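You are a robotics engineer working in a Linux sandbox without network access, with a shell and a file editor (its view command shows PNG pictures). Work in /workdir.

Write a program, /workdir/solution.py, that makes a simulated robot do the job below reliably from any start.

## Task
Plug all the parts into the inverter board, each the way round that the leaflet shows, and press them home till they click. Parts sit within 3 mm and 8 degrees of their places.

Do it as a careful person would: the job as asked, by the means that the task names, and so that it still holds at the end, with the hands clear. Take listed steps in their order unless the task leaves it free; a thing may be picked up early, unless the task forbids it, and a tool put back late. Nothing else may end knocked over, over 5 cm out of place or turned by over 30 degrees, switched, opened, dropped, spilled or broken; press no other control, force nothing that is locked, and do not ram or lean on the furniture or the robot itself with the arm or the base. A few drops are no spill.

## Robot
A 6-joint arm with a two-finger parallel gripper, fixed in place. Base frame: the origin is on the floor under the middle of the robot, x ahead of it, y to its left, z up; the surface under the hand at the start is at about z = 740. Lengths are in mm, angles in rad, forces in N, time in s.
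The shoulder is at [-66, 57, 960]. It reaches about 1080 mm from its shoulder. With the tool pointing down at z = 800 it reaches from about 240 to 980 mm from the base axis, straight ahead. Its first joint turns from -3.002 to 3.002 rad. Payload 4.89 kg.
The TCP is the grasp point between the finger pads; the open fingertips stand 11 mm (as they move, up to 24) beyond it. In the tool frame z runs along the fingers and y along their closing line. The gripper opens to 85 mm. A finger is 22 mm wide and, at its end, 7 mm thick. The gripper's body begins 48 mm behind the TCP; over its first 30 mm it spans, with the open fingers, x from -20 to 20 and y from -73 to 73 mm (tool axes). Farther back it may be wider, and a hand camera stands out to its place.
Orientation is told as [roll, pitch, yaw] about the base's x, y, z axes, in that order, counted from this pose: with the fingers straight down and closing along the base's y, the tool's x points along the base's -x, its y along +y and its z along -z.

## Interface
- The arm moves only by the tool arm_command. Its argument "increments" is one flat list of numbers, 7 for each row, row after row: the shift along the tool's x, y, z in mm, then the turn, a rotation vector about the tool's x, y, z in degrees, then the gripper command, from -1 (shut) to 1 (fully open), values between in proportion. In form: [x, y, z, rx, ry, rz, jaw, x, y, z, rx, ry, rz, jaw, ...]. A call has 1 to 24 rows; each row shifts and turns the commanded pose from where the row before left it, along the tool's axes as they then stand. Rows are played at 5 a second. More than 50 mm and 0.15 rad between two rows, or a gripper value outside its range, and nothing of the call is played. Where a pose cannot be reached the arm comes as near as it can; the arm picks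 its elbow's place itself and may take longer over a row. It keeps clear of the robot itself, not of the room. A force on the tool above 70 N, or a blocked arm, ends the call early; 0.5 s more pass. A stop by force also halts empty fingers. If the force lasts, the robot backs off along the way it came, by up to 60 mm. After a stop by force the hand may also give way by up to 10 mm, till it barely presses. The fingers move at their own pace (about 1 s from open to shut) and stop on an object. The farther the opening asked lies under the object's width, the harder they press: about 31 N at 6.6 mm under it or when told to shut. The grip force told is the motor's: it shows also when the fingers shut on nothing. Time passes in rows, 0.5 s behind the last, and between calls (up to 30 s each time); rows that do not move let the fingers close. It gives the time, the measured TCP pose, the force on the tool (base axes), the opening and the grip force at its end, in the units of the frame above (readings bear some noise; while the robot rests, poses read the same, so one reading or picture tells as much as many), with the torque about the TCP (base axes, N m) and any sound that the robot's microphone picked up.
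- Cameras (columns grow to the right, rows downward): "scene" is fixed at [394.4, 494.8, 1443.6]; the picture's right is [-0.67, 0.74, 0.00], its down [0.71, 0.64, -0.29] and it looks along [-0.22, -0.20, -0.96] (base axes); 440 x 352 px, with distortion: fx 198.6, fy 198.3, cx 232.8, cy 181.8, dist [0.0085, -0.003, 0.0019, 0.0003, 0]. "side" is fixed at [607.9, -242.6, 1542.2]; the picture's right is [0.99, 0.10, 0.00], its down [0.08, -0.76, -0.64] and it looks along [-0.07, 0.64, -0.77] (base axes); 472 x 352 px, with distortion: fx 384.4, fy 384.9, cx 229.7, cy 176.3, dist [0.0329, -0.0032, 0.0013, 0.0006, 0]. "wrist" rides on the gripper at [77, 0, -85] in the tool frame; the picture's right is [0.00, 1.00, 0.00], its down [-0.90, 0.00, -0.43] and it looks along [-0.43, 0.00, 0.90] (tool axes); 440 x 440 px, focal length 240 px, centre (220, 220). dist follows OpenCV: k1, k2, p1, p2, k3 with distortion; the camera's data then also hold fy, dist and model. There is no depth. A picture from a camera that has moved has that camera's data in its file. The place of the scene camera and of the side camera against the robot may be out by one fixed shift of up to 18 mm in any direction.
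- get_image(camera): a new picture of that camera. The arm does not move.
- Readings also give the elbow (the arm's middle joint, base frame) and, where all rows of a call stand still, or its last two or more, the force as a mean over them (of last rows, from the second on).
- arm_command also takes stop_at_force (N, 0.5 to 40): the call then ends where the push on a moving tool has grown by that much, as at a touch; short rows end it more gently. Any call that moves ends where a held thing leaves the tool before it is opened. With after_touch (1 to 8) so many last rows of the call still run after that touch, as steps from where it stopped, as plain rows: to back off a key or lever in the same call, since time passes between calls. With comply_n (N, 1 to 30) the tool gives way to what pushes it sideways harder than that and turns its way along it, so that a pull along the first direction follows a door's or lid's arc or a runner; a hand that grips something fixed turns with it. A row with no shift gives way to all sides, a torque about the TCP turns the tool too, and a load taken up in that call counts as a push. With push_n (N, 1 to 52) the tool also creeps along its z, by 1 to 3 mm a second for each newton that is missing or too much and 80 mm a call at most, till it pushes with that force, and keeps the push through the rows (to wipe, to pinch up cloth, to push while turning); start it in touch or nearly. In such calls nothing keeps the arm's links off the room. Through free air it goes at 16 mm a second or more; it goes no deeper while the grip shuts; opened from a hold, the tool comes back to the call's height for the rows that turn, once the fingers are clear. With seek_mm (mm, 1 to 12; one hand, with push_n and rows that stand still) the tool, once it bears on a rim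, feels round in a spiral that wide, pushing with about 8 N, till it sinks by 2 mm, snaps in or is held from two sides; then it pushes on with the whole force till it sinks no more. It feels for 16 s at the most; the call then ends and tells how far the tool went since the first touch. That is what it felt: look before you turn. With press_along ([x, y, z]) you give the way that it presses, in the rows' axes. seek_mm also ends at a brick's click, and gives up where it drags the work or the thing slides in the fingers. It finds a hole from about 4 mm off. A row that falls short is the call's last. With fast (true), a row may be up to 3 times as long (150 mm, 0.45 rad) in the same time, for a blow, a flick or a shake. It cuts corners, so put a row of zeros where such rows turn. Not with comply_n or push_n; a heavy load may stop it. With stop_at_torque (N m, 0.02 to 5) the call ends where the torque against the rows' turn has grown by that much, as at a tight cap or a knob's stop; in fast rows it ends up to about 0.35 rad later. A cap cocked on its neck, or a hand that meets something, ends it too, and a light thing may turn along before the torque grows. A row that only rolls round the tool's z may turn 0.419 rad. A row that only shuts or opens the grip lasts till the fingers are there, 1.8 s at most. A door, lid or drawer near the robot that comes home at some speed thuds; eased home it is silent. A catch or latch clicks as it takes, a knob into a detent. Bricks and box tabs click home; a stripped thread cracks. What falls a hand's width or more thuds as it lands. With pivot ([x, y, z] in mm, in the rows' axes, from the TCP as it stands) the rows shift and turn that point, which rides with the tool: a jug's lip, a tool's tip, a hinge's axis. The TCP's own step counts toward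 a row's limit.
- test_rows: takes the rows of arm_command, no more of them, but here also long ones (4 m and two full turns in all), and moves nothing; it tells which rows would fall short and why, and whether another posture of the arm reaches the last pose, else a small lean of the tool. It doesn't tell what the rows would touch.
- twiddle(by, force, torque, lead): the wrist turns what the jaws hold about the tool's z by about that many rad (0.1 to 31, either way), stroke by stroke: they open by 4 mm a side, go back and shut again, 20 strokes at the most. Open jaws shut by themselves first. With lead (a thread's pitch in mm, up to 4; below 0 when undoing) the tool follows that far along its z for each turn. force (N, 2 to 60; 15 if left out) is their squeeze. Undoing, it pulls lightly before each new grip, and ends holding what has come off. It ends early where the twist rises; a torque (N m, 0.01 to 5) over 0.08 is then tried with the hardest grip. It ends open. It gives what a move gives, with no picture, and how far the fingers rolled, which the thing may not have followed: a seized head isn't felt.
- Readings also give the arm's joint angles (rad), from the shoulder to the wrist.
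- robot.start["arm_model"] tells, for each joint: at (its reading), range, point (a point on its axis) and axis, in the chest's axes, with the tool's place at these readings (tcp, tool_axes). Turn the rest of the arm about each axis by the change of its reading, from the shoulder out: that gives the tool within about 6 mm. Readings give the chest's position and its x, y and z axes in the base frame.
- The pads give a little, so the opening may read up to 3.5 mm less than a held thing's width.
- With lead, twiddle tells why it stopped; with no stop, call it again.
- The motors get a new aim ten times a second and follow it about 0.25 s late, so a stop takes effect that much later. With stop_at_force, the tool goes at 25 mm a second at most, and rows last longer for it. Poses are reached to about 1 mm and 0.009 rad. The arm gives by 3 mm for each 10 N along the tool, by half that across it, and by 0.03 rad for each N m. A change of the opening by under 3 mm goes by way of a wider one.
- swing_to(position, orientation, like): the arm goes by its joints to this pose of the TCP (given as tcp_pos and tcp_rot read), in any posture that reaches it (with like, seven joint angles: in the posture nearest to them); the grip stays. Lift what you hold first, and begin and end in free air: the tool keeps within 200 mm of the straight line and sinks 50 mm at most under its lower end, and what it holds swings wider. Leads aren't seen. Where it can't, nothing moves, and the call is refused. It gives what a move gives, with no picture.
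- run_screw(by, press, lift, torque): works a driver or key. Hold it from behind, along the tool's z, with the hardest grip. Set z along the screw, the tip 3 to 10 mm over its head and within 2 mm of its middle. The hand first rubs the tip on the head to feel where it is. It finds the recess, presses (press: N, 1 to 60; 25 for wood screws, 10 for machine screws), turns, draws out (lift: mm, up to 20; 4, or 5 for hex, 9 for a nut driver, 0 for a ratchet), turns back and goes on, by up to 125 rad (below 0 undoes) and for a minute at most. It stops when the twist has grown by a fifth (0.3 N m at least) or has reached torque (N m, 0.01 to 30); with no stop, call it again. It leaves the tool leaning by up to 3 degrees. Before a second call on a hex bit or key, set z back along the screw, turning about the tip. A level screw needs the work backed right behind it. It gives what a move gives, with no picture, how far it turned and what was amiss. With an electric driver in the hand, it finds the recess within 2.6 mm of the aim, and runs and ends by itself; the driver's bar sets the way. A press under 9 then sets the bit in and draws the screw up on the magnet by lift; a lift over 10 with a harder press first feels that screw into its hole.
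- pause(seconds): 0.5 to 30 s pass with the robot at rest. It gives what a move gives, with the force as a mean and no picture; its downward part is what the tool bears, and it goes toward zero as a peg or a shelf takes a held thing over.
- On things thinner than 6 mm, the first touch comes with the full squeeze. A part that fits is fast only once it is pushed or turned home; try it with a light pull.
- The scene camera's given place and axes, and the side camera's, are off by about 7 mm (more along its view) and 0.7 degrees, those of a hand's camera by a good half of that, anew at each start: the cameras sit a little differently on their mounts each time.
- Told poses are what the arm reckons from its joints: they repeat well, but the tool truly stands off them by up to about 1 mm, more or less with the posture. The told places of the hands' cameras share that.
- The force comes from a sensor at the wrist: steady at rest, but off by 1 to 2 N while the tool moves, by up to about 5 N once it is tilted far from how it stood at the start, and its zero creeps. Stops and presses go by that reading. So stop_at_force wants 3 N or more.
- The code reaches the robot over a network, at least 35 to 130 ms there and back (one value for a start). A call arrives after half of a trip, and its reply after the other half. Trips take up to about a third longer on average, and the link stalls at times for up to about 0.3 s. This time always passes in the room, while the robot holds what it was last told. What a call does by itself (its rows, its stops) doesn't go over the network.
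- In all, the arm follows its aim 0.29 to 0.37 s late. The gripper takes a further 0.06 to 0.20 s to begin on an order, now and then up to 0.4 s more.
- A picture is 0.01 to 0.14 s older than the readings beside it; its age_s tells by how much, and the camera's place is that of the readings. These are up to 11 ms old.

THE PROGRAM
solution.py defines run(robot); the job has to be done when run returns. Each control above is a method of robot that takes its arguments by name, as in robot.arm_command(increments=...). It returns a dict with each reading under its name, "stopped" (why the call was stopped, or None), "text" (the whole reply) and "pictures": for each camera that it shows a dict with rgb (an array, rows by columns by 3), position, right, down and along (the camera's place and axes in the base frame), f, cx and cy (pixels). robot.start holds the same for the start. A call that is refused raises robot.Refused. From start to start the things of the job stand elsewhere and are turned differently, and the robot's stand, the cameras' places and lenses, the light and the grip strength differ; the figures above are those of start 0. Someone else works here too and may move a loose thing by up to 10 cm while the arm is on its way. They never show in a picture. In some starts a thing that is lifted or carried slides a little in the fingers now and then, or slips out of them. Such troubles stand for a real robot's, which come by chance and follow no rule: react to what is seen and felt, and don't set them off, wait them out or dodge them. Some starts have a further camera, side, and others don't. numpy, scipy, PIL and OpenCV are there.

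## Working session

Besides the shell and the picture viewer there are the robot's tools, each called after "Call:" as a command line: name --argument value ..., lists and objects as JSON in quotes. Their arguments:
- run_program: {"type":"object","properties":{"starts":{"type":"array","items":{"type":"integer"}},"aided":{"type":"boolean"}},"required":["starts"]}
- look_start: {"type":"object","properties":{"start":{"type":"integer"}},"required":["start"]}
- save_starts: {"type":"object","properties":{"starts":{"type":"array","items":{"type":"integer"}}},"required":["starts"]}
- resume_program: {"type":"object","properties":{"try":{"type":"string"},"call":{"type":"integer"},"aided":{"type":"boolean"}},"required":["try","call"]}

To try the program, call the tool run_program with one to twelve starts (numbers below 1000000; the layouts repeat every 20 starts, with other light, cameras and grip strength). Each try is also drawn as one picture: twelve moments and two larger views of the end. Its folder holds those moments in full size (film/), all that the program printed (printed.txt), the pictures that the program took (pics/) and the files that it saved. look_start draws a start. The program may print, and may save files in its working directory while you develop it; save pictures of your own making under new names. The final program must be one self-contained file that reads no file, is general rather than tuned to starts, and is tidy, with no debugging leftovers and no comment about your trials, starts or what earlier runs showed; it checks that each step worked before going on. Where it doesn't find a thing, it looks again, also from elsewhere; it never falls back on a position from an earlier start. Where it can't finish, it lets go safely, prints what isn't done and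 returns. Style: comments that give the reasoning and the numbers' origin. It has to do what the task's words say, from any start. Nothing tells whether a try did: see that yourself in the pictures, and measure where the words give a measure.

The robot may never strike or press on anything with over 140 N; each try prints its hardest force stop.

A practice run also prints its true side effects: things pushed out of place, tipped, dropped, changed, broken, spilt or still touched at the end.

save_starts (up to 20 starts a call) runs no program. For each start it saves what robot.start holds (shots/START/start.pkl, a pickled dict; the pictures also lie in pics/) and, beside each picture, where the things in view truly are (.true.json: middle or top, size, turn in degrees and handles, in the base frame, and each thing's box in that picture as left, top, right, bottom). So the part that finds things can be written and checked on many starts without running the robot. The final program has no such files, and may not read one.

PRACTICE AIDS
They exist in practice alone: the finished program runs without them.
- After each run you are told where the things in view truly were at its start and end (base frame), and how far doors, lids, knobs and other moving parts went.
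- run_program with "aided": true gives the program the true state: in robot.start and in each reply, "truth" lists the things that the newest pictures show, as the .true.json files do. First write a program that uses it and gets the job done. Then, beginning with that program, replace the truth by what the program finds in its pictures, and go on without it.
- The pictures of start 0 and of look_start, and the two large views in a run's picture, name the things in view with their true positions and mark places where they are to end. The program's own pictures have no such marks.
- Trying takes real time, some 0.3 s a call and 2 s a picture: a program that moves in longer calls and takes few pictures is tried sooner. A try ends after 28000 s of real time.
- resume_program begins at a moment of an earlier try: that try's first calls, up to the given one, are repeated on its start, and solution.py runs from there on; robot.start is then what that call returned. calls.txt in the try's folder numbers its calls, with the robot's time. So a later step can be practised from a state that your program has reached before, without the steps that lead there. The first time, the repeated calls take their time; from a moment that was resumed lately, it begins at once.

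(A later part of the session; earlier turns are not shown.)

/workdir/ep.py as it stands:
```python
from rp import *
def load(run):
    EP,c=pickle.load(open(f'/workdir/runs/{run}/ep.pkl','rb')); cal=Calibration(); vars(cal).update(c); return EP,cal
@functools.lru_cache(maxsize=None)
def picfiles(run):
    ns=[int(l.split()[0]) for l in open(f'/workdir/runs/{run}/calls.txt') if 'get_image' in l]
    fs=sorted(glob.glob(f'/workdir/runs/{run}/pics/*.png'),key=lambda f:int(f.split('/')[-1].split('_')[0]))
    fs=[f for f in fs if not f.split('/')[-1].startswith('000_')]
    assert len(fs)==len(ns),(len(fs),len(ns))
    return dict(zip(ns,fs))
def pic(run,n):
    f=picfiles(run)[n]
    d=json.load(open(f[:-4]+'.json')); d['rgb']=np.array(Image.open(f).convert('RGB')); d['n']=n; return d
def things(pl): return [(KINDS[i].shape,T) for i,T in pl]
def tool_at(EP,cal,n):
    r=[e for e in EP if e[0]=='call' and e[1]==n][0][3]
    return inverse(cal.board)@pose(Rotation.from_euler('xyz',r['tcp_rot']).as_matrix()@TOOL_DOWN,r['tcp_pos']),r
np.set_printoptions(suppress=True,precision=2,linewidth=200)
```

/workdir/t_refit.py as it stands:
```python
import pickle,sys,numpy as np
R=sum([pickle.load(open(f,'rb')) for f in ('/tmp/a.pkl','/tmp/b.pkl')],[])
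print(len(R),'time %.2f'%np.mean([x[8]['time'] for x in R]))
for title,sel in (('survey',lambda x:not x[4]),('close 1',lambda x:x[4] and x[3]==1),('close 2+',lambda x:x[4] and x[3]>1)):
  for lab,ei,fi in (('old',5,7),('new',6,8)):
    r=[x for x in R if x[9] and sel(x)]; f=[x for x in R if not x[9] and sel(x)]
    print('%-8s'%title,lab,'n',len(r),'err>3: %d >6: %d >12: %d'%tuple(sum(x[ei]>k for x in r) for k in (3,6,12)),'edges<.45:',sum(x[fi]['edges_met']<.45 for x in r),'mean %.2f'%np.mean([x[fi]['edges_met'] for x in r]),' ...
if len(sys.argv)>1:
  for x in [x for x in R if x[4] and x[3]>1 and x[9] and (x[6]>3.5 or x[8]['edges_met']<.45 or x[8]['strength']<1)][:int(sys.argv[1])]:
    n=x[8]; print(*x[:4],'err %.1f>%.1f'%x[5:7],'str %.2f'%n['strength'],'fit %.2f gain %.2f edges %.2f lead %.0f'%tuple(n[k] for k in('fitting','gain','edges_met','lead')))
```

```bash
cd /workdir && cat src/e_pictures.py; sed -n 290,302p src/k_job.py
```

```text
# ======================================================================================
# Pictures of the wrist camera
# ======================================================================================


class Calibration:
    """The board's pose in the base's frame, and how the wrist camera differs from what is told."""

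    def __init__(self):
        self.board, self.mount_error, self.gain = pose(), pose(), np.ones(3, np.float32)


class View:
    """A picture and the place it was taken from, in the board's frame."""

    def __init__(self, picture, opening, calibration):
        axes = np.array([picture["right"], picture["down"], picture["along"]]).T
        self.told = pose(Rotation.from_matrix(axes).as_matrix(), picture["position"])
        self.picture, self.rgb, self.f = picture, picture["rgb"], picture["f"]
        self.centre = np.array([picture["cx"], picture["cy"]]) - 0.5  # pixels count from their middles
        self.size = np.array(self.rgb.shape[1::-1])
        self.opening, self.calibration = opening, calibration
        self.settle()

    def settle(self):
        """Takes up the calibration as it now stands."""
        told = inverse(self.calibration.board) @ self.told
        camera = told @ self.calibration.mount_error
        self.tool, self.eye, self.axes = told @ inverse(MOUNT), camera[:3, 3], camera[:3, :3].T
        vars(self).pop("bench", None)
        self.hand = np.zeros(self.rgb.shape[:2], np.uint8)
        hand = hand_balls(round(self.opening))
        local = self.local(place(self.tool, hand[:, :3]))
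        for (x, y, depth), radius in zip(local, hand[:, 3]):
            if depth > radius + 12:
                middle = np.round(self.centre + self.f * np.array([x, y]) / depth).astype(int)
                cv2.circle(self.hand, middle.tolist(), int(self.f * (radius + 2.5) / depth), 1, -1)

    def local(self, points):
        return (points - self.eye) @ self.axes.T

    def project(self, points):
        local = self.local(points)
        return self.centre + self.f * local[..., :2] / np.maximum(local[..., 2:], 1)

    def pixel_rate(self, points):
        """How the pixels of points move as the points do."""
        local = self.local(points)
        slant = (local[:, :2] / local[:, 2:])[:, :, None]
        return self.f / local[:, 2, None, None] * (self.axes[None, :2] - slant * self.axes[2])

    def shows(self, points, past_hand=True):
        """Which points lie in the picture (and, with past_hand, clear of the hand)."""
        pixels = np.round(self.project(points)).astype(int)
        inside = (self.local(points)[:, 2] > 30) & ((pixels > 4) & (pixels < self.size - 5)).all(1)
        if past_hand:
            inside[inside] = self.hand[pixels[inside, 1], pixels[inside, 0]] == 0
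        return inside

    def scale_at(self, point):
        """Pixels per mm."""
        return self.f / max(self.local(point)[2], 30)

    def tones(self):
        return to_tones(self.rgb)

    def plain_tones(self):
        """Without thin bright lines, such as the print round the sockets."""
        return to_tones(cv2.morphologyEx(self.rgb, cv2.MORPH_OPEN, np.ones((3, 3), np.uint8)))

    def likeness(self):
        balanced = self.rgb.astype(np.float32) * self.calibration.gain
        return (likeness_to_paints(cv2.GaussianBlur(balanced, (0, 0), 0.6)) * 255).astype(np.uint8)

    def draw(self, placed, low, nearness, paints):
        """Draws placed shapes into maps of the nearest solid's 1 / depth and of its paints.

        The maps cover a window of the picture whose corner is the pixel low.
        """
        for shape, T in placed:
            R, origin = self.axes @ T[:3, :3], self.local(T[:3, 3])
            for solid, own_paints in zip(shape.solids, shape.solid_paints):
                corners, first, last = solid.corners @ R.T + origin, np.zeros(2, int), nearness.shape[::-1]
                if corners[:, 2].min() > 1:
                    pixels = self.centre - low + self.f * corners[:, :2] / corners[:, 2:]
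                    first, last = np.clip([pixels.min(0), pixels.max(0) + 1], 0, last).astype(int)
                normals = solid.normals @ R.T
                offsets = solid.offsets + normals @ origin
                if corners[:, 2].max() < 1 or (first >= last).any() or offsets.min() > 0:
                    continue
                # On each face's plane 1 / depth is linear in the pixel. A ray is inside the solid
                # behind all the faces that look at the eye, and before all the others.
                x, y = (np.float32(np.arange(first[k], last[k]) + low[k] - self.centre[k]) / self.f
                        for k in (0, 1))
                a, b, c = np.float32(normals.T / (offsets + 1e-9))[:, :, None, None]
                planes = (a * x + c) + b * y[:, None]
                enter, window = planes[offsets < 0].min(0), np.s_[first[1]:last[1], first[0]:last[0]]
                hit = enter > np.maximum(planes[offsets >= 0].max(0), nearness[window])
                nearness[window][hit], paints[window][hit] = enter[hit], own_paints

    def bench(self):
        """The maps of the bare bench."""
        nearness, paints = np.zeros(self.hand.shape, np.float32), np.zeros(self.hand.shape, np.int32)
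        self.draw(GROUND_SHAPES, np.zeros(2, int), nearness, paints)
        nearness /= 1 + 6 * nearness  # the ground hides only what is sunk deep into it
        self.draw(FIXTURES, np.zeros(2, int), nearness, paints)
        return nearness, paints


def to_tones(rgb):
    return cv2.GaussianBlur(rgb.astype(np.float32), (0, 0), 0.6)


def steps_in(profiles, apart_by):
    """The steps in colour along profiles, and their size against the grain, which grows with the light."""
    step = np.linalg.norm(profiles[:, apart_by:] - profiles[:, :-apart_by], axis=2)
    light = (profiles[:, apart_by:] + profiles[:, :-apart_by]).mean(2) / 2
    return step, step / (0.6 * np.sqrt(light + 8))


def sample(image, pixels, border=cv2.BORDER_REPLICATE):
    """Bilinear look-up of an image at an array (rows, columns, 2) of pixel positions."""
    return cv2.remap(image, pixels.astype(np.float32), None, cv2.INTER_LINEAR, borderMode=border)


class Evidence:
    """What a view says for and against each paint, where the known things don't account for it.

    It covers a window round a point, or the whole picture. It says nothing of what a known thing
    or the hand would hide, nor where a thing of any colour shows, such as the leaflet with its
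    pictures of parts. With held, the hand is behind the point instead.
    """

    def __init__(self, view, things, point=None, radius=60, held=False):
        self.view = view
        low, high, scale = np.zeros(2, int), view.size, view.f / view.eye[2]
        if point is not None:
            scale = view.scale_at(point)
            low = np.clip(view.project(point) - 1.4 * radius * scale, 0, view.size - 3).astype(int)
            high = np.clip(view.project(point) + 1.4 * radius * scale, low + 3, view.size).astype(int)
        window = np.s_[low[1]:high[1], low[0]:high[0]]
        self.low, self.size = low, high - low
        nearness, paints = (bench[window].copy() for bench in view.bench)
        view.draw(things, low, nearness, paints)
        blind = (paints == 1 << PAINT["any"]) | (view.hand[window] > 0)
        paints[view.hand[window] > 0] |= 1 << PAINT["black"] | 1 << PAINT["grey"]
        # The known things may be out by a millimetre or so, and their edges are blurred.
        blur = np.ones((2 * round(0.8 + scale) + 1,) * 2, np.uint8)
        self.likeness = view.likeness[:, window[0], window[1]]
        explained = np.full(paints.shape, 40, np.uint8)  # what fits nothing counts a little against all
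        for index in range(len(PAINTS)):
            expected = cv2.dilate((paints >> index & 1).astype(np.uint8), blur)
            explained = np.maximum(explained, self.likeness[index] * expected)
        # How deep into the scene each pixel sees.
        self.depth = 1 / np.maximum(cv2.dilate(nearness, blur), 1e-4) + 2
        self.depth[blind & (not held)] = self.depth[[0, -1]] = self.depth[:, [0, -1]] = 0
        self.open = self.depth > 0
        self.gain = (self.likeness.astype(np.float32) - explained) * (self.open / np.float32(255))
        self.gain[PAINT["any"]] = 0

    def look_up(self, shape, poses, spacing):
        """For each pose and point of the shape's skin: index into the maps, and area seen (px)."""
        skin, seen = shape.skin(spacing)
        view = self.view
        axes = (view.axes @ poses[:, :3, :3]).astype(np.float32)
        origins = view.local(poses[:, :3, 3]).astype(np.float32)
        local = axes @ skin[:, :3].T + origins[:, :, None]
        scale = np.float32(view.f) / np.maximum(local[:, 2], 20)
        offset = view.centre - self.low + 0.5
        column = np.clip(local[:, 0] * scale + np.float32(offset[0]), 0, self.size[0] - 1).astype(int)
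        row = np.clip(local[:, 1] * scale + np.float32(offset[1]), 0, self.size[1] - 1).astype(int)
        pixel = row * self.size[0] + column
        toward = unit(-np.einsum("nji,nj->ni", axes, origins) - shape.middle).astype(np.float32)
        area = np.maximum(toward @ skin[:, 3:6].T, 0) * seen[(toward @ DIRECTIONS.T).argmax(1)]
        area *= skin[:, 6] * scale * scale * (np.maximum(local[:, 2], 20) < self.depth.ravel()[pixel])
        return skin[:, 7].astype(int) * self.depth.size + pixel, area

    def score(self, shape, poses, spacing):
        """For each pose: the pixels that speak for it, less those that speak against it."""
        index, area = self.look_up(shape, poses, spacing)
        return (self.gain.ravel()[index] * area).sum(1)

    def tally(self, shape, T):
        """Pixels of the shape at T that are in sight, that fit their paint, and their score."""
        index, area = self.look_up(shape, T[None], 2.0)
        area = area * (index < PAINT["any"] * self.depth.size)
        return np.array([area.sum(), (area * self.likeness.ravel()[index]).sum() / 255,
                         (area * self.gain.ravel()[index]).sum()])

    def marks_met(self, kind, T):
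        """Pixels of a part's marks that stand out from the face they are on, less those that don't."""
        skin, _ = kind.shape.skin(1.2)
        index, area = (a[0] for a in self.look_up(kind.shape, T[None], 1.2))
        row, column = np.divmod(index % self.depth.size, self.size[0])
        colours = np.log(self.view.tones[row + self.low[1], column + self.low[0]] + 12)
        toward = unit(place(inverse(T), self.view.eye) - kind.shape.middle)
        total = 0.0
        for normal in (*np.eye(3), *-np.eye(3)):
            face = (area > 0) & (skin[:, 3:6] @ normal > 0.7)
            plain, marked = face & (skin[:, 7] == PAINT[kind.paint]), face & kind.marked
            if normal @ toward > 0.2 and plain.sum() > 20:
                # The faintest mark, a blurred wire hole, is 0.8 off in these logarithms; grain 0.1.
                contrast = np.linalg.norm(colours[marked] - np.median(colours[plain], axis=0), axis=1)
                total += area[marked] @ np.clip((contrast - 0.4) / 0.25, -1, 1)
        return total

    def shows(self, points):
        column, row = np.clip(np.round(self.view.project(points)) - self.low, 0, self.size - 1).astype(int).T
        return self.view.shows(points, past_hand=False) & (self.view.local(points)[:, 2] < self.depth[row, column])


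def visible_edges(view, shape, T, shows):
    """The edge points of a shape at T that a view shows: places, directions, lengths stood for."""
    e = shape.edges
    eye = place(inverse(T), view.eye)
    ray = unit(eye - e[:, :3])
    front1, front2 = (e[:, 6:9] * ray).sum(1), (e[:, 9:12] * ray).sum(1)
    outline = (front1 > 0) != (front2 > 0)
    # A crease beside a face seen almost edge-on merges with that face's other edge.
    crease = (np.minimum(front1, front2) > 0.15) & (e[:, 13] == 0)
    e, ray, outline = (a[outline | crease] for a in (e, ray, outline))
    # A rounded edge is seen where the line of sight grazes it; a rounded crease at its middle.
    both = e[:, 6:9] + e[:, 9:12]
    graze = unit(np.cross(e[:, 3:6], ray))
    graze *= np.sign((graze * both).sum(1))[:, None]
    bulge = np.where(outline[:, None], graze, unit(both))
    inward = both / (1 + (e[:, 6:9] * e[:, 9:12]).sum(1))[:, None]
    points = place(T, e[:, :3] + e[:, 12:13] * (bulge - inward))
    seen = shows(points) & ~shape.hides(e[:, :3] + 0.25 * bulge + 0.3 * ray, eye)
    return points[seen], e[seen, 3:6] @ T[:3, :3].T, e[seen, 14]


def find_edges(view, tones, points, directions, reach):
    """Looks across each predicted edge, up to reach pixels, for the step in colour.

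    Returns how a shift of each point moves its edge in the picture (px per mm), how far off
    the step lies (px), and how clear it is (0 to 1).
    """
    pixels, rate = view.project(points), view.pixel_rate(points)
    along = unit(np.einsum("nij,nj->ni", rate, directions))
    across = along[:, ::-1] * [1, -1]
    offsets = np.arange(-reach - 1, reach + 1.01, 0.5)
    line = pixels[:, None] + offsets[:, None] * across[:, None]
    profile = sum(sample(tones, line + s * along[:, None]) for s in (-1.2, 0, 1.2)) / 3
    step, size = steps_in(profile, 2)
    size, offsets = size[:, 1:-1], offsets[2:-2]
    peak = (step[:, 1:-1] >= step[:, :-2]) & (step[:, 1:-1] > step[:, 2:])
    clear = size ** 2 / (size ** 2 + 1)
    merit = peak * clear * size ** 0.25 * np.exp(-0.5 * (offsets / (0.75 * reach)) ** 2)
    best, rows = merit.argmax(1), np.arange(len(points))
    left, top, right = (step[rows, best + k] for k in range(3))
    fraction = 0.5 * (left - right) / np.minimum(left - 2 * top + right, -1e-6)
    off = offsets[best] + 0.5 * np.clip(fraction, -0.5, 0.5)
    return np.einsum("ni,nij->nj", across, rate), off, (peak * clear)[rows, best]
        for _ in range(4):
            if self.slack_at(goal)[1] < 0.3:
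                raise Trouble(f"the {part.kind.name} has slid, and the fingers no longer fit beside it")
            if arm.feel_toward(shifted(target, over) @ inverse(self.grip), TOUCH, 25):
                log('  touched early', (arm.tool @ self.grip)[2, 3] - target[2, 3] - part.kind.pin_length)
                arm.move(shifted(arm.aim, 4 * Z))
            view = self.check_grip()
            shift = board_shift(view, self.placed() + [(part.kind.shape, part.pose)], goal.pose[:3, 3])
            target = shifted(goal.pose, shift)
            off, angle = apart(part.pose, shifted(target, over))
            log('  lined up', 'shift', shift, 'off', twist_between(shifted(target, over), part.pose) * np.repeat([1, 57.3], 3), 'aim-tool', (arm.aim - view.tool)[:3, 3])
            if off < 3.5 and angle < 4:
                arm.move(arm.aim_for(shifted(target, over) @ inverse(self.grip), view.tool))
```

```bash
cd /workdir && cat src/j_grasps.py; cat t_roll.py
```

```text
# ======================================================================================
# Choosing how to hold a part, and where to take it
#
# A hold is the tool's pose in the part's frame. The same hold has to suit the place where the
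# part is and the place where it goes: a part that lies on its side is taken with the hand
# leaning one way and plugged in with it leaning the other. Costs are in arbitrary units.
# ======================================================================================

SLACKS = (6.0, 4.0, 2.5)  # how far each open pad may stand off the part, the widest first
LEAST_GAP = 1.2  # about what the arm and the pictures together may be out by
MOST_LEAN = 63.0  # beyond this the wrist comes too near the table
EASY, DETOUR = 4.0, 3.0  # the costs of an easy move, and of setting a part down and taking it again


class Way:
    """A bearing of the hand on a part: its axes, its opening, the TCP's places and their costs."""

    def __init__(self, axes, width, places, costs):
        self.axes, self.width, self.places, self.costs = axes, width, places, costs


def way_to_hold(kind, axes, closing, xs, ys, zs, grip_cost, frame=pose()):
    """Rates each place of the pads on the gripped faces by the patch that they would bear on."""
    low, high = np.transpose([xs, ys, zs])
    middle, width = (low + high) / 2, (high - low) @ closing
    spreads = [np.linspace(-size / 2, size / 2, math.ceil(size / 1.2) + 1) for size in (high - low) * (1 - closing)]
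    face = np.array(list(itertools.product(*spreads))) @ axes
    body = (place(inverse(frame), kind.shape.skin(1.2)[0][:, :3]) - middle) @ axes
    proud = body[np.abs(body[:, 1]) > width / 2 + 0.6]

    def inset(points, x, tip):
        return np.min([PAD_WIDTH / 2 - np.abs(points[:, 0] - x), tip - points[:, 2],
                       points[:, 2] - tip + PAD_LENGTH], axis=0)

    places, costs = [], []
    for x, depth in itertools.product(range(-12, 13, 3), (3, 4.2, 5.4, 6.6, 8, 10, 12, 14.5, 17, 20, 23)):
        tip = face[:, 2].min() + depth
        insets = inset(face, x, tip)
        # The pads must not meet a wider stretch of the part, nor the part reach the links.
        if insets.max() < 2.4 or (inset(proud, x, tip) > -LEAST_GAP).any() or tip - body[:, 2].min() > 42:
            continue
        patch = face[insets > 1]
        spread = np.sqrt(patch.var(0).sum()) + 0.3
        # A push from a patch that is not over the pins would turn the part between the pads.
        lever = np.linalg.norm(place(frame, middle + axes @ patch.mean(0))[:2] * (1 - closing[:2]))
        places.append(place(frame, middle + axes @ (x, 0, tip - fingertip(width))))
        costs.append(grip_cost + 5 / insets.max() + (5 + lever) / spread + depth / 30)
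    return Way(frame[:3, :3] @ axes, width, np.array(places), np.array(costs))


@functools.lru_cache(maxsize=None)
def ways_to_hold(kind):
    ways = []
    for grip, degrees in itertools.product(kind.grips, range(0, 360, 15)):
        closing = grip[0]
        z = turn(closing, degrees) @ np.roll(closing, 1)
        way = way_to_hold(kind, np.array([np.cross(closing, z), closing, z]).T, *grip)
        if len(way.places):
            for spin in [turn(Z, roll) for roll in range(0, 360, 15 if kind.round else 360)]:
                ways += [Way(spin @ way.axes * flip, way.width, way.places @ spin.T, way.costs)
                         for flip in ((1, 1, 1), (-1, -1, 1))]
    return ways


def stand_off(kind, T, tool, width):
    """The tool's pose from which open fingers slide down along their pads onto a part at T."""
    up = unit(Z - tool[2, 1] * tool[:3, 1])
    lowest = place(tool, hand_balls(round(width))[:2 * len(FINGER), :3])[:, 2].min()
    return shifted(tool, up * (place(T, kind.shape.corners)[:, 2].max() + 12 - lowest) / up[2])


def gap_cost(gaps):
    return np.where(gaps >= LEAST_GAP, 6 / np.clip(gaps, LEAST_GAP, SLACKS[0]), np.inf)


class Stop:
    """A pose at which a part rests or is to rest, and how well the hand gets at it there.

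    use: "start", "seat", "nest" or "floor". toll: the cost of the rest of the way to a seat.
    """

    def __init__(self, room, kind, T, use, toll=0.0):
        self.room, self.kind, self.pose, self.use, self.toll = room, kind, T, use, toll
        self.own = Blocks([(kind.shape, T)])
        self.bearing_cost = functools.cache(self.bearing_cost)
        self.finger_room = functools.cache(self.finger_room)

    def bearing_cost(self, way):
        """What the hand's bearing costs.

        Against it count a lean, a camera that sees the pins' holes from a flat angle, a joint with
        no room left for lining up, and each earlier failure with much the same bearing.
        """
        tool = self.pose @ pose(way.axes, way.places[0])
        lean = np.degrees(np.arccos(np.clip(-tool[2, 2], -1, 1)))
        joints = self.room.joints(tool) if lean < MOST_LEAN else None
        if joints is None:
            return np.inf
        flatness = 1 - unit(tool[:3, :3] @ MOUNT[:3, 3])[2]
        cramped = max(1 - play_left(joints) / 0.15, 0)
        return ((lean / 50) ** 2 + flatness * (1.5 if self.use in ("seat", "nest") else 0.3) +
                3 * cramped + 2 * self.room.mishaps_at(tool))

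    def finger_room(self, way):
        """For each of a way's places: the least gap round the fingers, at the slack that suits best."""
        axes, places = self.pose[:3, :3] @ way.axes, place(self.pose, way.places)

        def gaps(blocks, slack, far=SLACKS[0]):
            fingers = hand_balls(round(way.width + 2 * slack))[:2 * len(FINGER)]
            points = (places[:, None] + fingers[:, :3] @ axes.T).reshape(-1, 3)
            return blocks.gaps(points, np.tile(fingers[:, 3], len(places)), far).reshape(len(places), -1).min(1)

        shut = np.where(gaps(GROUND, 0, LEAST_GAP) < LEAST_GAP, 0, SLACKS[0])
        if shut.any():
            shut = np.minimum(shut, gaps(self.room.things, 0))
        room, slacks = np.zeros(len(places)), np.full(len(places), SLACKS[0])
        for slack in SLACKS:
            if (np.minimum(shut, slack) > np.maximum(room, LEAST_GAP)).any():
                opened = np.min([shut, gaps(self.room.things, slack), gaps(self.own, slack, slack)], axis=0)
                opened[gaps(GROUND, slack, LEAST_GAP) < LEAST_GAP] = 0
                slacks[opened > room], room = slack, np.maximum(room, opened)
        return room, slacks

    def clearance(self, hold, width, slack):
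        """The least gap round the whole robot, as it comes and goes with a hold."""
        tool = self.pose @ hold
        away = stand_off(self.kind, self.pose, tool, width)
        gaps = []
        for opening, end in ((width + 2 * slack, away), (width, shifted(tool, 50 * Z))):
            things, ground = self.room.gaps([tool, *rows_between(tool, end, 8)], opening)
            gaps.append(things if ground > LEAST_GAP - 0.1 else ground)
        # Higher up it has to keep the berth of a route, as from the walls.
        return min(*gaps, self.room.gaps([self.room.raised(away, 125, width)], width)[0] - BERTH)

    def hidden_share(self, hold):
        points = place(self.pose, self.kind.shape.middle + 8 * ball_of_directions(8))
        return self.room.hidden_share(points, (self.pose @ hold @ MOUNT)[:3, 3])


class Move:
    """Taking a part to a goal with a hold; slacks are those for taking it and for letting it go."""

    def __init__(self, cost=np.inf, goal=None, hold=None, width=0.0, slacks=(0, 0)):
        self.cost, self.goal, self.hold, self.width, self.slacks = cost, goal, hold, width, slacks


def best_move(start, goals, limit=np.inf):
    """The cheapest move from a stop to one of the goals; it has no goal if none is under the limit."""
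    best = Move(limit)
    ways = [way for way in ways_to_hold(start.kind) if start.bearing_cost(way) < best.cost]
    # The closer checks take time, so they go to the likeliest first and end when none can win.
    options = [(start.bearing_cost(way) + goal.bearing_cost(way) + goal.toll, way, goal)
               for way in ways for goal in goals]
    for bearings, way, goal in sorted(options, key=lambda option: option[0] + option[1].costs.min()):
        if bearings + way.costs.min() + 2 * gap_cost(SLACKS[0]) >= best.cost:
            break
        if any(bearings + (way.costs + gap_cost(stop.finger_room(way)[0])).min() + gap_cost(SLACKS[0]) >= best.cost
               for stop in (start, goal)):
            continue
        gaps, slacks = np.transpose([stop.finger_room(way) for stop in (start, goal)], (1, 2, 0))
        costs = bearings + way.costs + gap_cost(gaps).sum(1)
        for i in np.argsort(costs)[:5]:
            if costs[i] >= best.cost:
                break
            hold = pose(way.axes, way.places[i])
            clear = [stop.clearance(hold, way.width, slack) for stop, slack in zip((start, goal), slacks[i])]
            cost = (bearings + way.costs[i] + gap_cost(np.minimum(gaps[i], clear)).sum() +
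                    goal.hidden_share(hold))
            if cost < best.cost:
                best = Move(cost, goal, hold, way.width, slacks[i])
    return best


def free_spots(room, near):
    """Places on the mat with room all round, where the arm reaches well with any lean."""
    spots = np.array([(x, y, 0.0) for x in range(-350, 351, 20) for y in range(-75, 200, 20)])
    free = room.things.gaps(spots + 8 * Z, 0, 75)
    # Half-way out, the hand can lean toward the base as well as away from it.
    reach = np.linalg.norm((place(room.board, spots) - SHOULDER)[:, :2], axis=1)
    merits = free - 0.15 * np.abs(reach - 560) - 0.02 * np.linalg.norm(spots - near, axis=1)
    return spots[[i for i in np.argsort(-merits) if free[i] > 40]]


def lying_poses(kind, spot):
    """The part on its broad sides, which it won't fall off, in each of twelve headings."""
    heights = [np.ptp(kind.shape.corners @ R[2]) for R in kind.lying]
    return [resting(kind.shape, turn(Z, yaw) @ R, spot) for R, height in zip(kind.lying, heights)
            if height < min(heights) + 4 for yaw in range(0, 360, 30)]


def plan_move(room, kind, T, seats, nests):
    """The first move on the cheapest way to a seat: straight, by a nest, or by laying it down anew."""
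    start = Stop(room, kind, T, "start")
    goals = [Stop(room, kind, seat, "seat") for seat in seats]
    best = best_move(start, goals, 40)
    floor = [T for spot in free_spots(room, T[:3, 3])[:1] for T in lying_poses(kind, spot)]
    # What a way by a nest, or by the floor, costs at the least; under that it is not looked for.
    for use, poses, least in (("nest", nests, 12 + DETOUR), ("floor", floor, 13 + DETOUR)):
        stations = []
        for rest in poses:
            if best.cost <= least:
                break
            station = Stop(room, kind, rest, use)
            first = best_move(start, [station], best.cost - DETOUR - EASY)
            # A nest that can't be reached at once may yet be reached from the floor.
            before = first.cost if first.goal else 2 * EASY + DETOUR if use == "nest" else np.inf
            onward = best_move(Stop(room, kind, rest, "start"), goals, best.cost - before - DETOUR)
            if onward.goal:
                station.toll = DETOUR + onward.cost
                stations.append(station)
                if first.goal:
                    best = first
                    best.cost += station.toll
        goals = goals + stations
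    return best


def turned_poses(kind, T, spot):
    """The part at a spot, with the same side up as at T, in each of twelve headings."""
    return [resting(kind.shape, turn(Z, yaw) @ T[:3, :3], spot) for yaw in range(0, 360, 30)]


def plan_removal(room, kind, T, nests, away_from):
    """The cheapest move that gets a part out of the way: into a nest, or to a free spot."""
    spots = [spot for spot in free_spots(room, T[:3, 3]) if np.linalg.norm(spot - away_from) > 130]
    goals = [Stop(room, kind, nest, "nest") for nest in nests if np.linalg.norm(nest[:3, 3] - away_from) > 110]
    goals += [Stop(room, kind, rest, "floor", 2) for spot in spots[:1]
              for rest in lying_poses(kind, spot) + turned_poses(kind, T, spot)]
    return best_move(Stop(room, kind, T, "start"), goals)


def elbow_room(room, kind, point):
    """How much of the space round a part that lies at a point is free, from 0 to 1."""
    ring = np.array([level(degrees) for degrees in range(0, 360, 20)])
    foot = np.r_[point[:2], floor_under(point)]
    points = np.vstack([foot + ring * (kind.shape.radius + out) + up * Z for out, up in ((0, 7), (12, 7), (20, 25))])
    return np.maximum(room.things.gaps(points, 0, 6), 0).mean() / 6


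def plan_nudge(room, kind, T, rng):
    """A push with the shut fingers that slides a part to where it has more room round it.

    Gives the tool's poses at the start and at the end of the push, or None.
    """
    own, fingers = Blocks([(kind.shape, T)]), hand_balls(0)[:2 * len(FINGER)]
    skin, middle = place(T, kind.shape.skin(3.5)[0][:, :3]), place(T, kind.shape.middle)
    steps = np.arange(0, 130, 2.0)

    def swept(blocks, points, radii, along):
        """The least gap of some balls at each step along a direction."""
        moved = (points + steps[:, None, None] * along).reshape(-1, 3)
        return blocks.gaps(moved, np.resize(radii, len(moved)), 4).reshape(len(steps), -1).min(1)

    def run(clear):
        """How far it stays clear, in mm; negative if it never is."""
        return 2 * (np.argmin(np.r_[clear, False]) - 1)

    options = []
    for degrees in range(0, 360, 15):
        along = level(degrees)
        gaps = swept(room.things, skin + 2 * Z, 0, along)
        slide = min(run(gaps > min(gaps[0], 0) - 1) + 6, 70)
        for _ in range(40):
            lean, aside, share = rng.choice([0, 15, 30]), rng.uniform(-8, 8), rng.random() ** 2
            axes = turn(level(rng.uniform(0, 360)), lean) @ turn(Z, degrees + 90 * rng.integers(2)) @ TOOL_DOWN
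            tip = middle - (kind.shape.radius + 25) * along + aside * level(degrees + 90)
            tool = pose(axes, tip - fingertip(0) * axes[:, 2])
            # The fingers' lowest corner goes between the part's foot and its top.
            height = np.interp(share, (0, 1), (skin[:, 2].min() + 2, skin[:, 2].max() - 3))
            tool[2, 3] += height - place(tool, fingers[:, :3])[:, 2].min()
            balls_there = place(tool, fingers[:, :3]), fingers[:, 3]
            to_own = swept(own, *balls_there, along)
            behind = run(to_own > 2)
            if behind < 0 or to_own.min() > -2:
                continue
            gaps = np.minimum(*(swept(blocks, *balls_there, along) for blocks in (room.things, GROUND)))
            length = min(run(gaps[behind // 2:] > LEAST_GAP) - 4, slide)
            if length >= 6:
                merit = (elbow_room(room, kind, middle + length * along) + length / 400 -
                         0.05 * (share + lean / 30 + abs(aside) / 8))
                options.append((merit, shifted(tool, behind * along), (length + 4) * along))
    for _, tool, shift in sorted(options, key=lambda option: -option[0] + 0.2 * room.mishaps_at(option[1])):
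        for start in both_ways([tool]):
            end, above = shifted(start, shift), shifted(start, 60 * Z)
            rows = [*rows_between(above, start, 8), *rows_between(start, end, 8)]
            if min(*room.gaps(rows, 0), swept(own, place(start, fingers[:, :3]), fingers[:, 3], Z).min()) > 1:
                return start, end
    return None
from ep import *
import os
for run in [r for r in sorted(os.listdir('runs')) if r[:3] in sys.argv[1].split(',')]:
    EP,cal=load(run); truth=None; out=[]; last=-9
    for e in EP:
        if e[0]=='pic': truth=e[2]
        if e[0]=='held' and KINDS[e[2]].name=='capacitor' and e[6] is not None:
            T=cal.board@e[6]; m=place(T,KINDS[e[2]].shape.middle)
            ts=[t for t in truth if 'capac' in t['name']]
            if not ts: continue
            t=min(ts,key=lambda t:np.linalg.norm(t['centre']-m))
            d=(t['yaw']-heading(T[:3,0])+180)%360-180
            out.append(('| #%d '%e[1] if e[1]-last>8 else '')+'%.0f'%d); last=e[1]
    print(run,' '.join(out))
```

```bash
cd /workdir && grep -n -i -A22 "^capacitor" runs/020_start29/log.txt | cut -c1-190 | sed -n 1,130p
```

```text
98:capacitor 314
99-  fit 1 [-29.8 171 22.8] [0.00 0.01 1.00] dbt,lead,str [0.82 602 2.23]
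100-  fit 2 [-29.7 171 22.5] [-0.00 0.01 1.00] dbt,lead,str [0.23 952 2.18]
101-  fit 3 [-29.7 171 22.4] [-0.00 0.01 1.00] dbt,lead,str [0.19 1755 2.16]
102-      #155 truth-inspected [-0.00 0.36 0.56] tilt 0/0
103-  plan seat [-94.0 -36.0 38.0] 4.3 30.0 [6.0 6.0] lean [15.0 15.0]
104-  last look [-0.18 -0.25 0.24 -0.55 -0.04 -0.09] [0.85 0.96 0.51]
105-  at part False [0.15 -0.10 0.17]
106-  width 29.6 30.0 [0.60 0.30 0.70]
107:capacitor: the arm was stopped (stopped in row 16: the held thing left the tool; the commanded pose is now the measured one); looking again.
108:capacitor 348
109-  found capacitor [-43.3 37.7 46.5] [-0.70 0.72 -0.00] [2.16 0.86 0.61 0.69]
110-  fit 1 [-49.2 39.8 46.3] [0.99 0.16 0.00] dbt,lead,str [1.03 380 1.27]
111-  fit 2 [-49.4 38.5 45.9] [-0.72 -0.69 0.02] dbt,lead,str [1.68 118 2.30]
112-  fit 3 [-49.2 39.1 45.9] [-0.79 0.61 0.03] dbt,lead,str [1.40 32.8 2.25]
113-  fit 4 [-49.2 39.2 45.8] [-0.63 -0.78 0.02] dbt,lead,str [0.55 135 2.20]
114-  fit 5 [-49.2 39.3 45.9] [-0.65 -0.76 0.02] dbt,lead,str [0.59 176 2.23]
115-  fit 6 [-49.2 39.3 45.8] [-0.64 -0.77 0.02] dbt,lead,str [0.54 422 2.16]
116-  fit 7 [-49.1 39.4 45.9] [-0.66 -0.75 0.01] dbt,lead,str [0.62 194 2.15]
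117-  fit 8 [-49.1 39.4 45.9] [-0.66 -0.75 0.02] dbt,lead,str [0.60 112 2.18]
118-  fit 9 [-49.1 39.3 45.9] [-0.66 -0.75 0.02] dbt,lead,str [0.60 69.5 2.20]
119-      #192 truth-inspected [0.29 0.07 0.12] tilt 90/89
120-  plan floor [-15.2 156 14.9] 16.2 30.0 [6.0 6.0] lean [31.0 30.0]
121-  last look [0.04 0.15 0.15 0.06 0.05 0.12] [0.81 0.95 0.76]
122-  at part False [0.45 -0.41 0.20]
123-  width 29.6 30.0 [0.10 1.30 -0.50]
124-    held [0.44 -0.27 1.31 -0.72 -0.67 -0.80] [4720 0.89 0.65]
125-      #204 truth-expected [-0.80 0.69 -0.27] tilt 91/90 | -result [0.23 0.41 0.66] tilt 91/91
126-  laid [0.27 0.70 -0.41]
127:capacitor 474
128-  fit 1 [-28.7 164 13.0] [-0.77 -0.64 0.01] dbt,lead,str [1.44 0.74 2.33]
129-  fit 2 [-29.7 164 14.8] [-0.94 0.35 0.02] dbt,lead,str [1.02 18.9 2.35]
130-  fit 3 [-29.5 164 14.8] [-0.92 0.40 0.01] dbt,lead,str [0.94 24.3 2.37]
131-  fit 4 [-29.6 164 14.9] [-0.72 -0.70 0.01] dbt,lead,str [1.15 9.4 2.40]
132-  fit 5 [-29.6 164 14.8] [0.19 0.98 0.01] dbt,lead,str [0.25 84.2 1.99]
133-      #220 truth-inspected [-0.12 0.06 0.20] tilt 90/90
134-  plan seat [-94.0 -36.0 38.0] 5.8 30.0 [6.0 6.0] lean [30.0 60.0]
135-  last look [-0.10 -0.03 0.09 0.16 -0.18 0.06] [0.73 0.86 0.41]
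136-  at part False [0.20 -0.13 0.12]
137-  width 29.6 30.0 [-0.90 1.70 -1.10]
138-    held [-1.17 -0.12 0.95 0.80 -1.01 -0.34] [4224 0.61 0.09]
139-      #231 truth-expected [-0.21 0.10 -0.41] tilt 0/1 | -result [-0.26 0.37 1.07] tilt 0/1
140-    held [-0.21 -0.09 -0.10 0.33 -0.52 0.08] [4242 0.60 0.04]
141-      #233 truth-expected [0.46 0.94 1.27] tilt 0/1 | -result [0.33 0.78 1.41] tilt 0/1
142-  lined up shift [0.29 -0.06 0.23] off [-0.33 0.89 -0.72 0.57 -0.52 0.04] aim-tool [0.34 -0.44 0.31]
143-  before touch [-0.17 -0.03 9.7 0.15 -0.29 0.00]
144-  touch True False [0.03 0.37 4.7 0.15 -0.29 0.00] [-0.40 3.7 0.20]
145-  seek None False [-1.45 0.22 4.6 -0.13 0.18 2.16] [-1.60 3.3 9.4]
146-    held [0.15 -0.00 0.02 -0.17 0.19 0.18] [4240 0.60 0.08]
147-      #238 truth-expected [0.20 0.61 1.64] tilt 1/1 | -result [0.21 0.69 1.51] tilt 1/1
148-  not in [-1.45 0.72 4.2 -0.29 0.28 2.01]
149-    held [-0.02 0.08 -0.04 -0.04 -0.13 -0.13] [4246 0.59 0.05]
--
173:capacitor: the capacitor would not go in; looking again.
174-    held [-0.12 0.10 0.06 0.29 -0.20 -0.35] [4040 0.67 -0.18]
175-      #261 truth-expected [-0.37 0.59 1.73] tilt 1/2 | -result [-0.27 0.55 1.87] tilt 1/2
176-    held [0.47 -0.06 -0.59 0.38 0.05 -0.10] [4087 0.65 -0.11]
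177-      #263 truth-expected [-0.19 0.32 1.64] tilt 1/2 | -result [-0.31 0.12 0.93] tilt 1/2
178-  lined up shift [0.00 0.02 -0.10] off [0.58 0.44 -0.54 0.22 -0.23 0.50] aim-tool [-0.31 -0.08 1.26]
179-  before touch [0.37 -0.17 8.7 0.04 -0.14 0.21]
180-  touch True False [0.65 -0.15 5.8 -0.08 -0.14 0.14] [-0.30 3.4 0.70]
181-  seek None False [-1.14 -0.46 6.0 -0.32 0.09 0.82] [-3.4 3.1 5.9]
182-    held [0.09 -0.06 -0.15 0.98 -0.21 -0.41] [4109 0.64 -0.13]
183-      #268 truth-expected [-0.02 0.23 1.06] tilt 1/2 | -result [-0.11 0.17 0.90] tilt 1/2
184-  not in [-0.73 0.25 5.5 -0.26 0.11 2.73]
185-    held [0.02 0.02 0.01 0.51 0.04 -0.36] [4108 0.64 -0.12]
186-      #270 truth-expected [-0.06 0.77 1.01] tilt 1/2 | -result [-0.04 0.79 1.00] tilt 1/2
187-    held [0.02 0.07 -0.06 0.59 -0.05 -0.58] [4114 0.64 -0.12]
188-      #272 truth-expected [-0.25 0.34 0.41] tilt 1/2 | -result [-0.19 0.28 0.37] tilt 1/2
189-  lined up shift [0.05 0.19 -0.10] off [1.34 1.05 -2.98 0.03 0.02 1.60] aim-tool [-1.22 -1.27 3.1]
190-  before touch [0.95 0.08 7.3 -0.00 -0.03 0.70]
191-  touch True False [0.96 0.08 6.0 -0.00 -0.03 0.70] [-0.70 3.2 -0.00]
192-  seek None False [-2.07 -1.50 5.6 -0.70 0.04 3.7] [-0.80 -0.20 9.6]
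193-    held [0.02 -0.12 -0.03 -0.47 -0.05 0.61] [4118 0.65 -0.12]
194-      #277 truth-expected [0.09 -0.08 0.82] tilt 2/2 | -result [-0.03 -0.06 0.79] tilt 2/2
195-  not in [-1.82 -0.82 5.6 -0.68 0.01 3.2]
--
215:capacitor 708
216-  fit 1 [-134 135 21.6] [0.01 0.01 1.00] dbt,lead,str [0.89 120 2.25]
217-  fit 2 [-133 135 22.8] [-0.00 0.00 1.00] dbt,lead,str [0.26 714 2.22]
218-  fit 3 [-133 135 22.6] [0.01 -0.01 1.00] dbt,lead,str [0.19 1596 2.21]
219-      #309 truth-inspected [0.36 0.07 0.32] tilt 0/1
220-  plan seat [-94.0 -36.0 38.0] 4.3 30.0 [6.0 6.0] lean [14.0 15.0]
221-  last look [0.34 -0.17 0.16 0.07 -0.55 0.06] [0.83 0.89 0.44]
222-  at part False [-0.09 -0.31 -0.17]
223-  width 29.6 30.0 [-0.20 1.60 -0.60]
224-    held [0.19 0.02 0.53 -0.00 0.26 0.29] [4774 0.88 0.35]
225-      #321 truth-expected [-0.22 0.77 -0.88] tilt 0/0 | -result [0.06 0.59 -0.42] tilt 0/0
226-    held [0.22 -0.03 -0.15 -0.01 0.08 0.17] [4795 0.81 0.36]
227-      #323 truth-expected [0.15 0.63 -0.13] tilt 0/1 | -result [0.31 0.57 -0.33] tilt 0/1
228-  lined up shift [0.38 -0.07 -0.09] off [-0.66 -0.02 0.34 0.13 0.31 -0.27] aim-tool [-0.07 0.24 -0.03]
229-  before touch [-0.14 0.36 9.3 0.18 0.28 -0.33]
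230-  touch True False [-0.04 0.96 4.6 0.18 0.28 -0.33] [0.50 0.50 0.50]
231-  seek stopped in row 1: it sank and bears again, or is held from two sides; the commanded pose i True [-0.58 0.62 0.81 3.0 0.06 -0.42] [0.60 -0.00 1.30]
232:capacitor 774
233-  fit 1 [-411 94.1 14.3] [-0.01 -0.01 1.00] dbt,lead,str [0.69 778 2.26]
234-  fit 2 [-411 94.7 14.6] [0.01 -0.01 1.00] dbt,lead,str [0.20 1252 2.39]
235-  fit 3 [-411 94.7 14.6] [0.01 -0.01 1.00] dbt,lead,str [0.16 2389 2.40]
236-      #337 truth-inspected [-0.15 -0.06 0.25] tilt 0/1
237-  plan seat [-94.0 11.0 38.0] 4.3 30.0 [6.0 6.0] lean [14.0 15.0]
238-  last look [-0.28 -0.16 0.17 0.27 0.20 0.09] [0.83 0.82 0.57]
239-  at part False [-0.06 -0.07 0.76]
240-  width 29.6 30.0 [0.50 0.90 0.20]
241-    held [-0.34 -0.04 1.01 0.57 0.23 -0.31] [4680 0.78 0.33]
242-      #347 truth-expected [0.04 0.53 0.07] tilt 1/1 | -result [0.05 0.62 1.14] tilt 1/1
243-    held [0.56 0.04 -0.67 -0.07 -0.24 0.46] [4737 0.67 0.30]
244-      #349 truth-expected [-0.33 0.24 0.52] tilt 0/1 | -result [-0.18 -0.10 -0.27] tilt 0/1
245-  lined up shift [0.34 -0.03 0.07] off [-0.00 -0.50 1.12 -0.25 0.01 -0.44] aim-tool [-0.53 0.79 -0.40]
246-  before touch [-0.14 0.31 9.0 -0.26 -0.02 0.01]
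247-  touch True False [0.12 0.97 3.6 -0.04 0.05 -0.00] [1.20 0.80 -1.20]
248-  seek stopped in row 1: it sank and bears again, or is held from two sides; the commanded pose i True [-0.30 1.31 0.02 -0.54 1.49 0.40] [-0.50 -1.00 1.20]
249:capacitor 825
250-  fit 1 [-28.3 171 21.1] [0.01 -0.34 0.94] dbt,lead,str [0.76 56.4 2.60]
251-  fit 2 [-28.5 171 21.2] [-0.00 -0.35 0.94] dbt,lead,str [0.26 1150 2.41]
252-  fit 3 [-28.4 171 21.0] [0.01 -0.35 0.94] dbt,lead,str [0.23 1253 2.43]
253-      #365 truth-inspected [-0.32 1.03 -0.01] tilt 21/20
254-  plan seat [-94.0 58.0 38.0] 4.3 30.0 [6.0 6.0] lean [7.0 15.0]
255-  last look [0.15 -0.15 0.08 -0.45 0.04 0.33] [0.84 0.89 0.38]
256-  at part False [-0.12 -0.19 0.28]
257-  width 29.6 30.0 [0.70 0.60 0.50]
258-    held [-0.01 -0.09 0.89 0.76 1.04 -0.87] [4754 0.68 0.23]
259-      #375 truth-expected [0.06 0.37 0.82] tilt 1/0 | -result [0.21 0.19 1.68] tilt 1/1
260-    held [0.11 0.08 -0.02 0.00 0.37 -0.08] [4775 0.50 0.11]
261-      #377 truth-expected [-0.06 0.24 1.76] tilt 1/1 | -result [-0.10 0.12 1.71] tilt 1/1
262-  lined up shift [0.39 0.26 0.05] off [-0.16 -0.80 0.16 0.46 0.24 0.09] aim-tool [-0.32 0.84 -0.15]
263-  before touch [0.53 0.59 9.1 0.27 -0.24 0.07]
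264-  touch True False [0.63 0.79 3.2 0.27 -0.24 0.18] [1.10 0.50 -0.40]
265-  pushed False 0.9977781626676574 [-0.61 -1.70 11.4]
266-  pushed True 4.188933208127722 [0.19 -2.90 13.9]
267-current sensor 882
```

```bash
cd /workdir && cat showfit.py; cat ep.py; cat rec.py | head -80; cat refit.sh; cat refit.py 2>/dev/null
```

```text
from ep import *
def show(run,n,name=None,cols=6,half=55,size=220):
    EP,cal=load(run); e=[e for e in EP if e[0]=='fit' and e[1]==n and (name is None or KINDS[e[2]].name==name)][-1]
    k=KINDS[e[2]]; f=e[5]; print(run,n,k.name,{a:np.round(b,2) for a,b in f.items() if a not in('pose','rival')},place(f['pose'],k.shape.middle))
    return [crop(View(pic(run,m),o,cal),place(f['pose'],k.shape.middle),[(k.shape,f['pose'])],half,size) for m,o in e[3][0][:cols]]
if __name__=='__main__':
    tiles=[]
    for a in sys.argv[1:]:
        run,n=a.split(':'); t=show(run,int(n)); tiles+=t+[t[0]*0]*(6-len(t))
    sheet(tiles,6)
from rp import *
def load(run):
    EP,c=pickle.load(open(f'/workdir/runs/{run}/ep.pkl','rb')); cal=Calibration(); vars(cal).update(c); return EP,cal
@functools.lru_cache(maxsize=None)
def picfiles(run):
    ns=[int(l.split()[0]) for l in open(f'/workdir/runs/{run}/calls.txt') if 'get_image' in l]
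    fs=sorted(glob.glob(f'/workdir/runs/{run}/pics/*.png'),key=lambda f:int(f.split('/')[-1].split('_')[0]))
    fs=[f for f in fs if not f.split('/')[-1].startswith('000_')]
    assert len(fs)==len(ns),(len(fs),len(ns))
    return dict(zip(ns,fs))
def pic(run,n):
    f=picfiles(run)[n]
    d=json.load(open(f[:-4]+'.json')); d['rgb']=np.array(Image.open(f).convert('RGB')); d['n']=n; return d
def things(pl): return [(KINDS[i].shape,T) for i,T in pl]
def tool_at(EP,cal,n):
    r=[e for e in EP if e[0]=='call' and e[1]==n][0][3]
    return inverse(cal.board)@pose(Rotation.from_euler('xyz',r['tcp_rot']).as_matrix()@TOOL_DOWN,r['tcp_pos']),r
np.set_printoptions(suppress=True,precision=2,linewidth=200)


# ---- dev recorder ----
import pickle, io, contextlib
NM={'round capacitor':'capacitor','black relay':'relay','yellow fuse':'fuse'}
EP=[]; STATE={'n':0,'truth':None}; SH={id(k.shape):i for i,k in enumerate(KINDS)}
class Proxy:
    def __init__(s,r): s.r=r; s.start=r.start; s.Refused=r.Refused
    def arm_command(s,**k):
        STATE['n']+=1; rep=s.r.arm_command(**k)
        EP.append(('call',STATE['n'],{a:b for a,b in k.items()},{a:b for a,b in rep.items() if a not in('pictures',)}))
        if rep.get('heard') and 'snap' not in str(rep['heard']): log('      HEARD',rep['heard'])
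        return rep
    def get_image(s,**k):
        STATE['n']+=1; rep=s.r.get_image(**k); STATE['truth']=rep.get('truth')
        for p in rep['pictures'].values(): p['n']=STATE['n']
        EP.append(('pic',STATE['n'],rep.get('truth'))); return rep
def pl(things): return [(SH[id(s)],T) for s,T in things]
def vs(views): return [(v.picture['n'],v.opening) for v in views]
def truth_err(kind,T,c):
    m=place(c.board@T,kind.shape.middle)+(0,0,748-c.board[2,3]); ts=[t for t in STATE['truth'] or [] if NM.get(t['name'],t['name'])==kind.name]
    if not ts: return 'no truth'
    t=min(ts,key=lambda t:np.linalg.norm(t['centre']-m))
    return '%s tilt %s/%.0f'%((t['centre']-m)@c.board[:3,:3],t.get('tilt'),np.degrees(np.arccos(np.clip(T[2,2],-1,1))))
_Sight=Sight.__init__
def _s(self,views,known,point,rng,radius=70,held=False):
    _Sight(self,views,known,point,rng,radius,held); self.rec=(vs(views),pl(known),point)
Sight.__init__=_s
_Fit=Fit.__init__
def _f(self,kind,sight,hints=()):
    _Fit(self,kind,sight,hints); EP.append(('fit',STATE['n'],KINDS.index(kind),sight.rec,list(hints),dict(vars(self))))
Fit.__init__=_f
_held=held_pose
def held_pose(kind,view,known,expected,rng):
    T=_held(kind,view,known,expected,rng); EP.append(('held',STATE['n'],KINDS.index(kind),vs([view]),pl(known),expected,T))
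    log('      #%d truth-expected'%STATE['n'],truth_err(kind,expected,view.calibration),'' if T is None else '| -result '+truth_err(kind,T,view.calibration)); return T
_insp=Job.inspect
def _i(self,part):
    _insp(self,part); log('      #%d truth-inspected'%STATE['n'],truth_err(part.kind,part.pose,self.calibration))
Job.inspect=_i
_run=run
def run(robot):
    job=None; buf=io.StringIO()
    np.set_printoptions(suppress=True,precision=1,linewidth=250,formatter={'float':lambda v:'%.2f'%v if abs(v)<3 else '%.1f'%v if abs(v)<100 else '%.0f'%v})
    try:
        with contextlib.redirect_stdout(buf):
            job=Job(Proxy(robot)); job.run()
    finally:
        open('log.txt','w').write(buf.getvalue()); pickle.dump((EP,dict(vars(job.calibration)) if job else None),open('ep.pkl','wb'))
        L=buf.getvalue().splitlines(); print(sum('looking again' in l for l in L),'troubles;',L[-1])
export OMP_NUM_THREADS=1
python3 build.py
python3 test_refit.py /tmp/a.pkl $1 $2 0 & python3 test_refit.py /tmp/b.pkl $1 $2 1; wait
python3 t_refit.py $3
```

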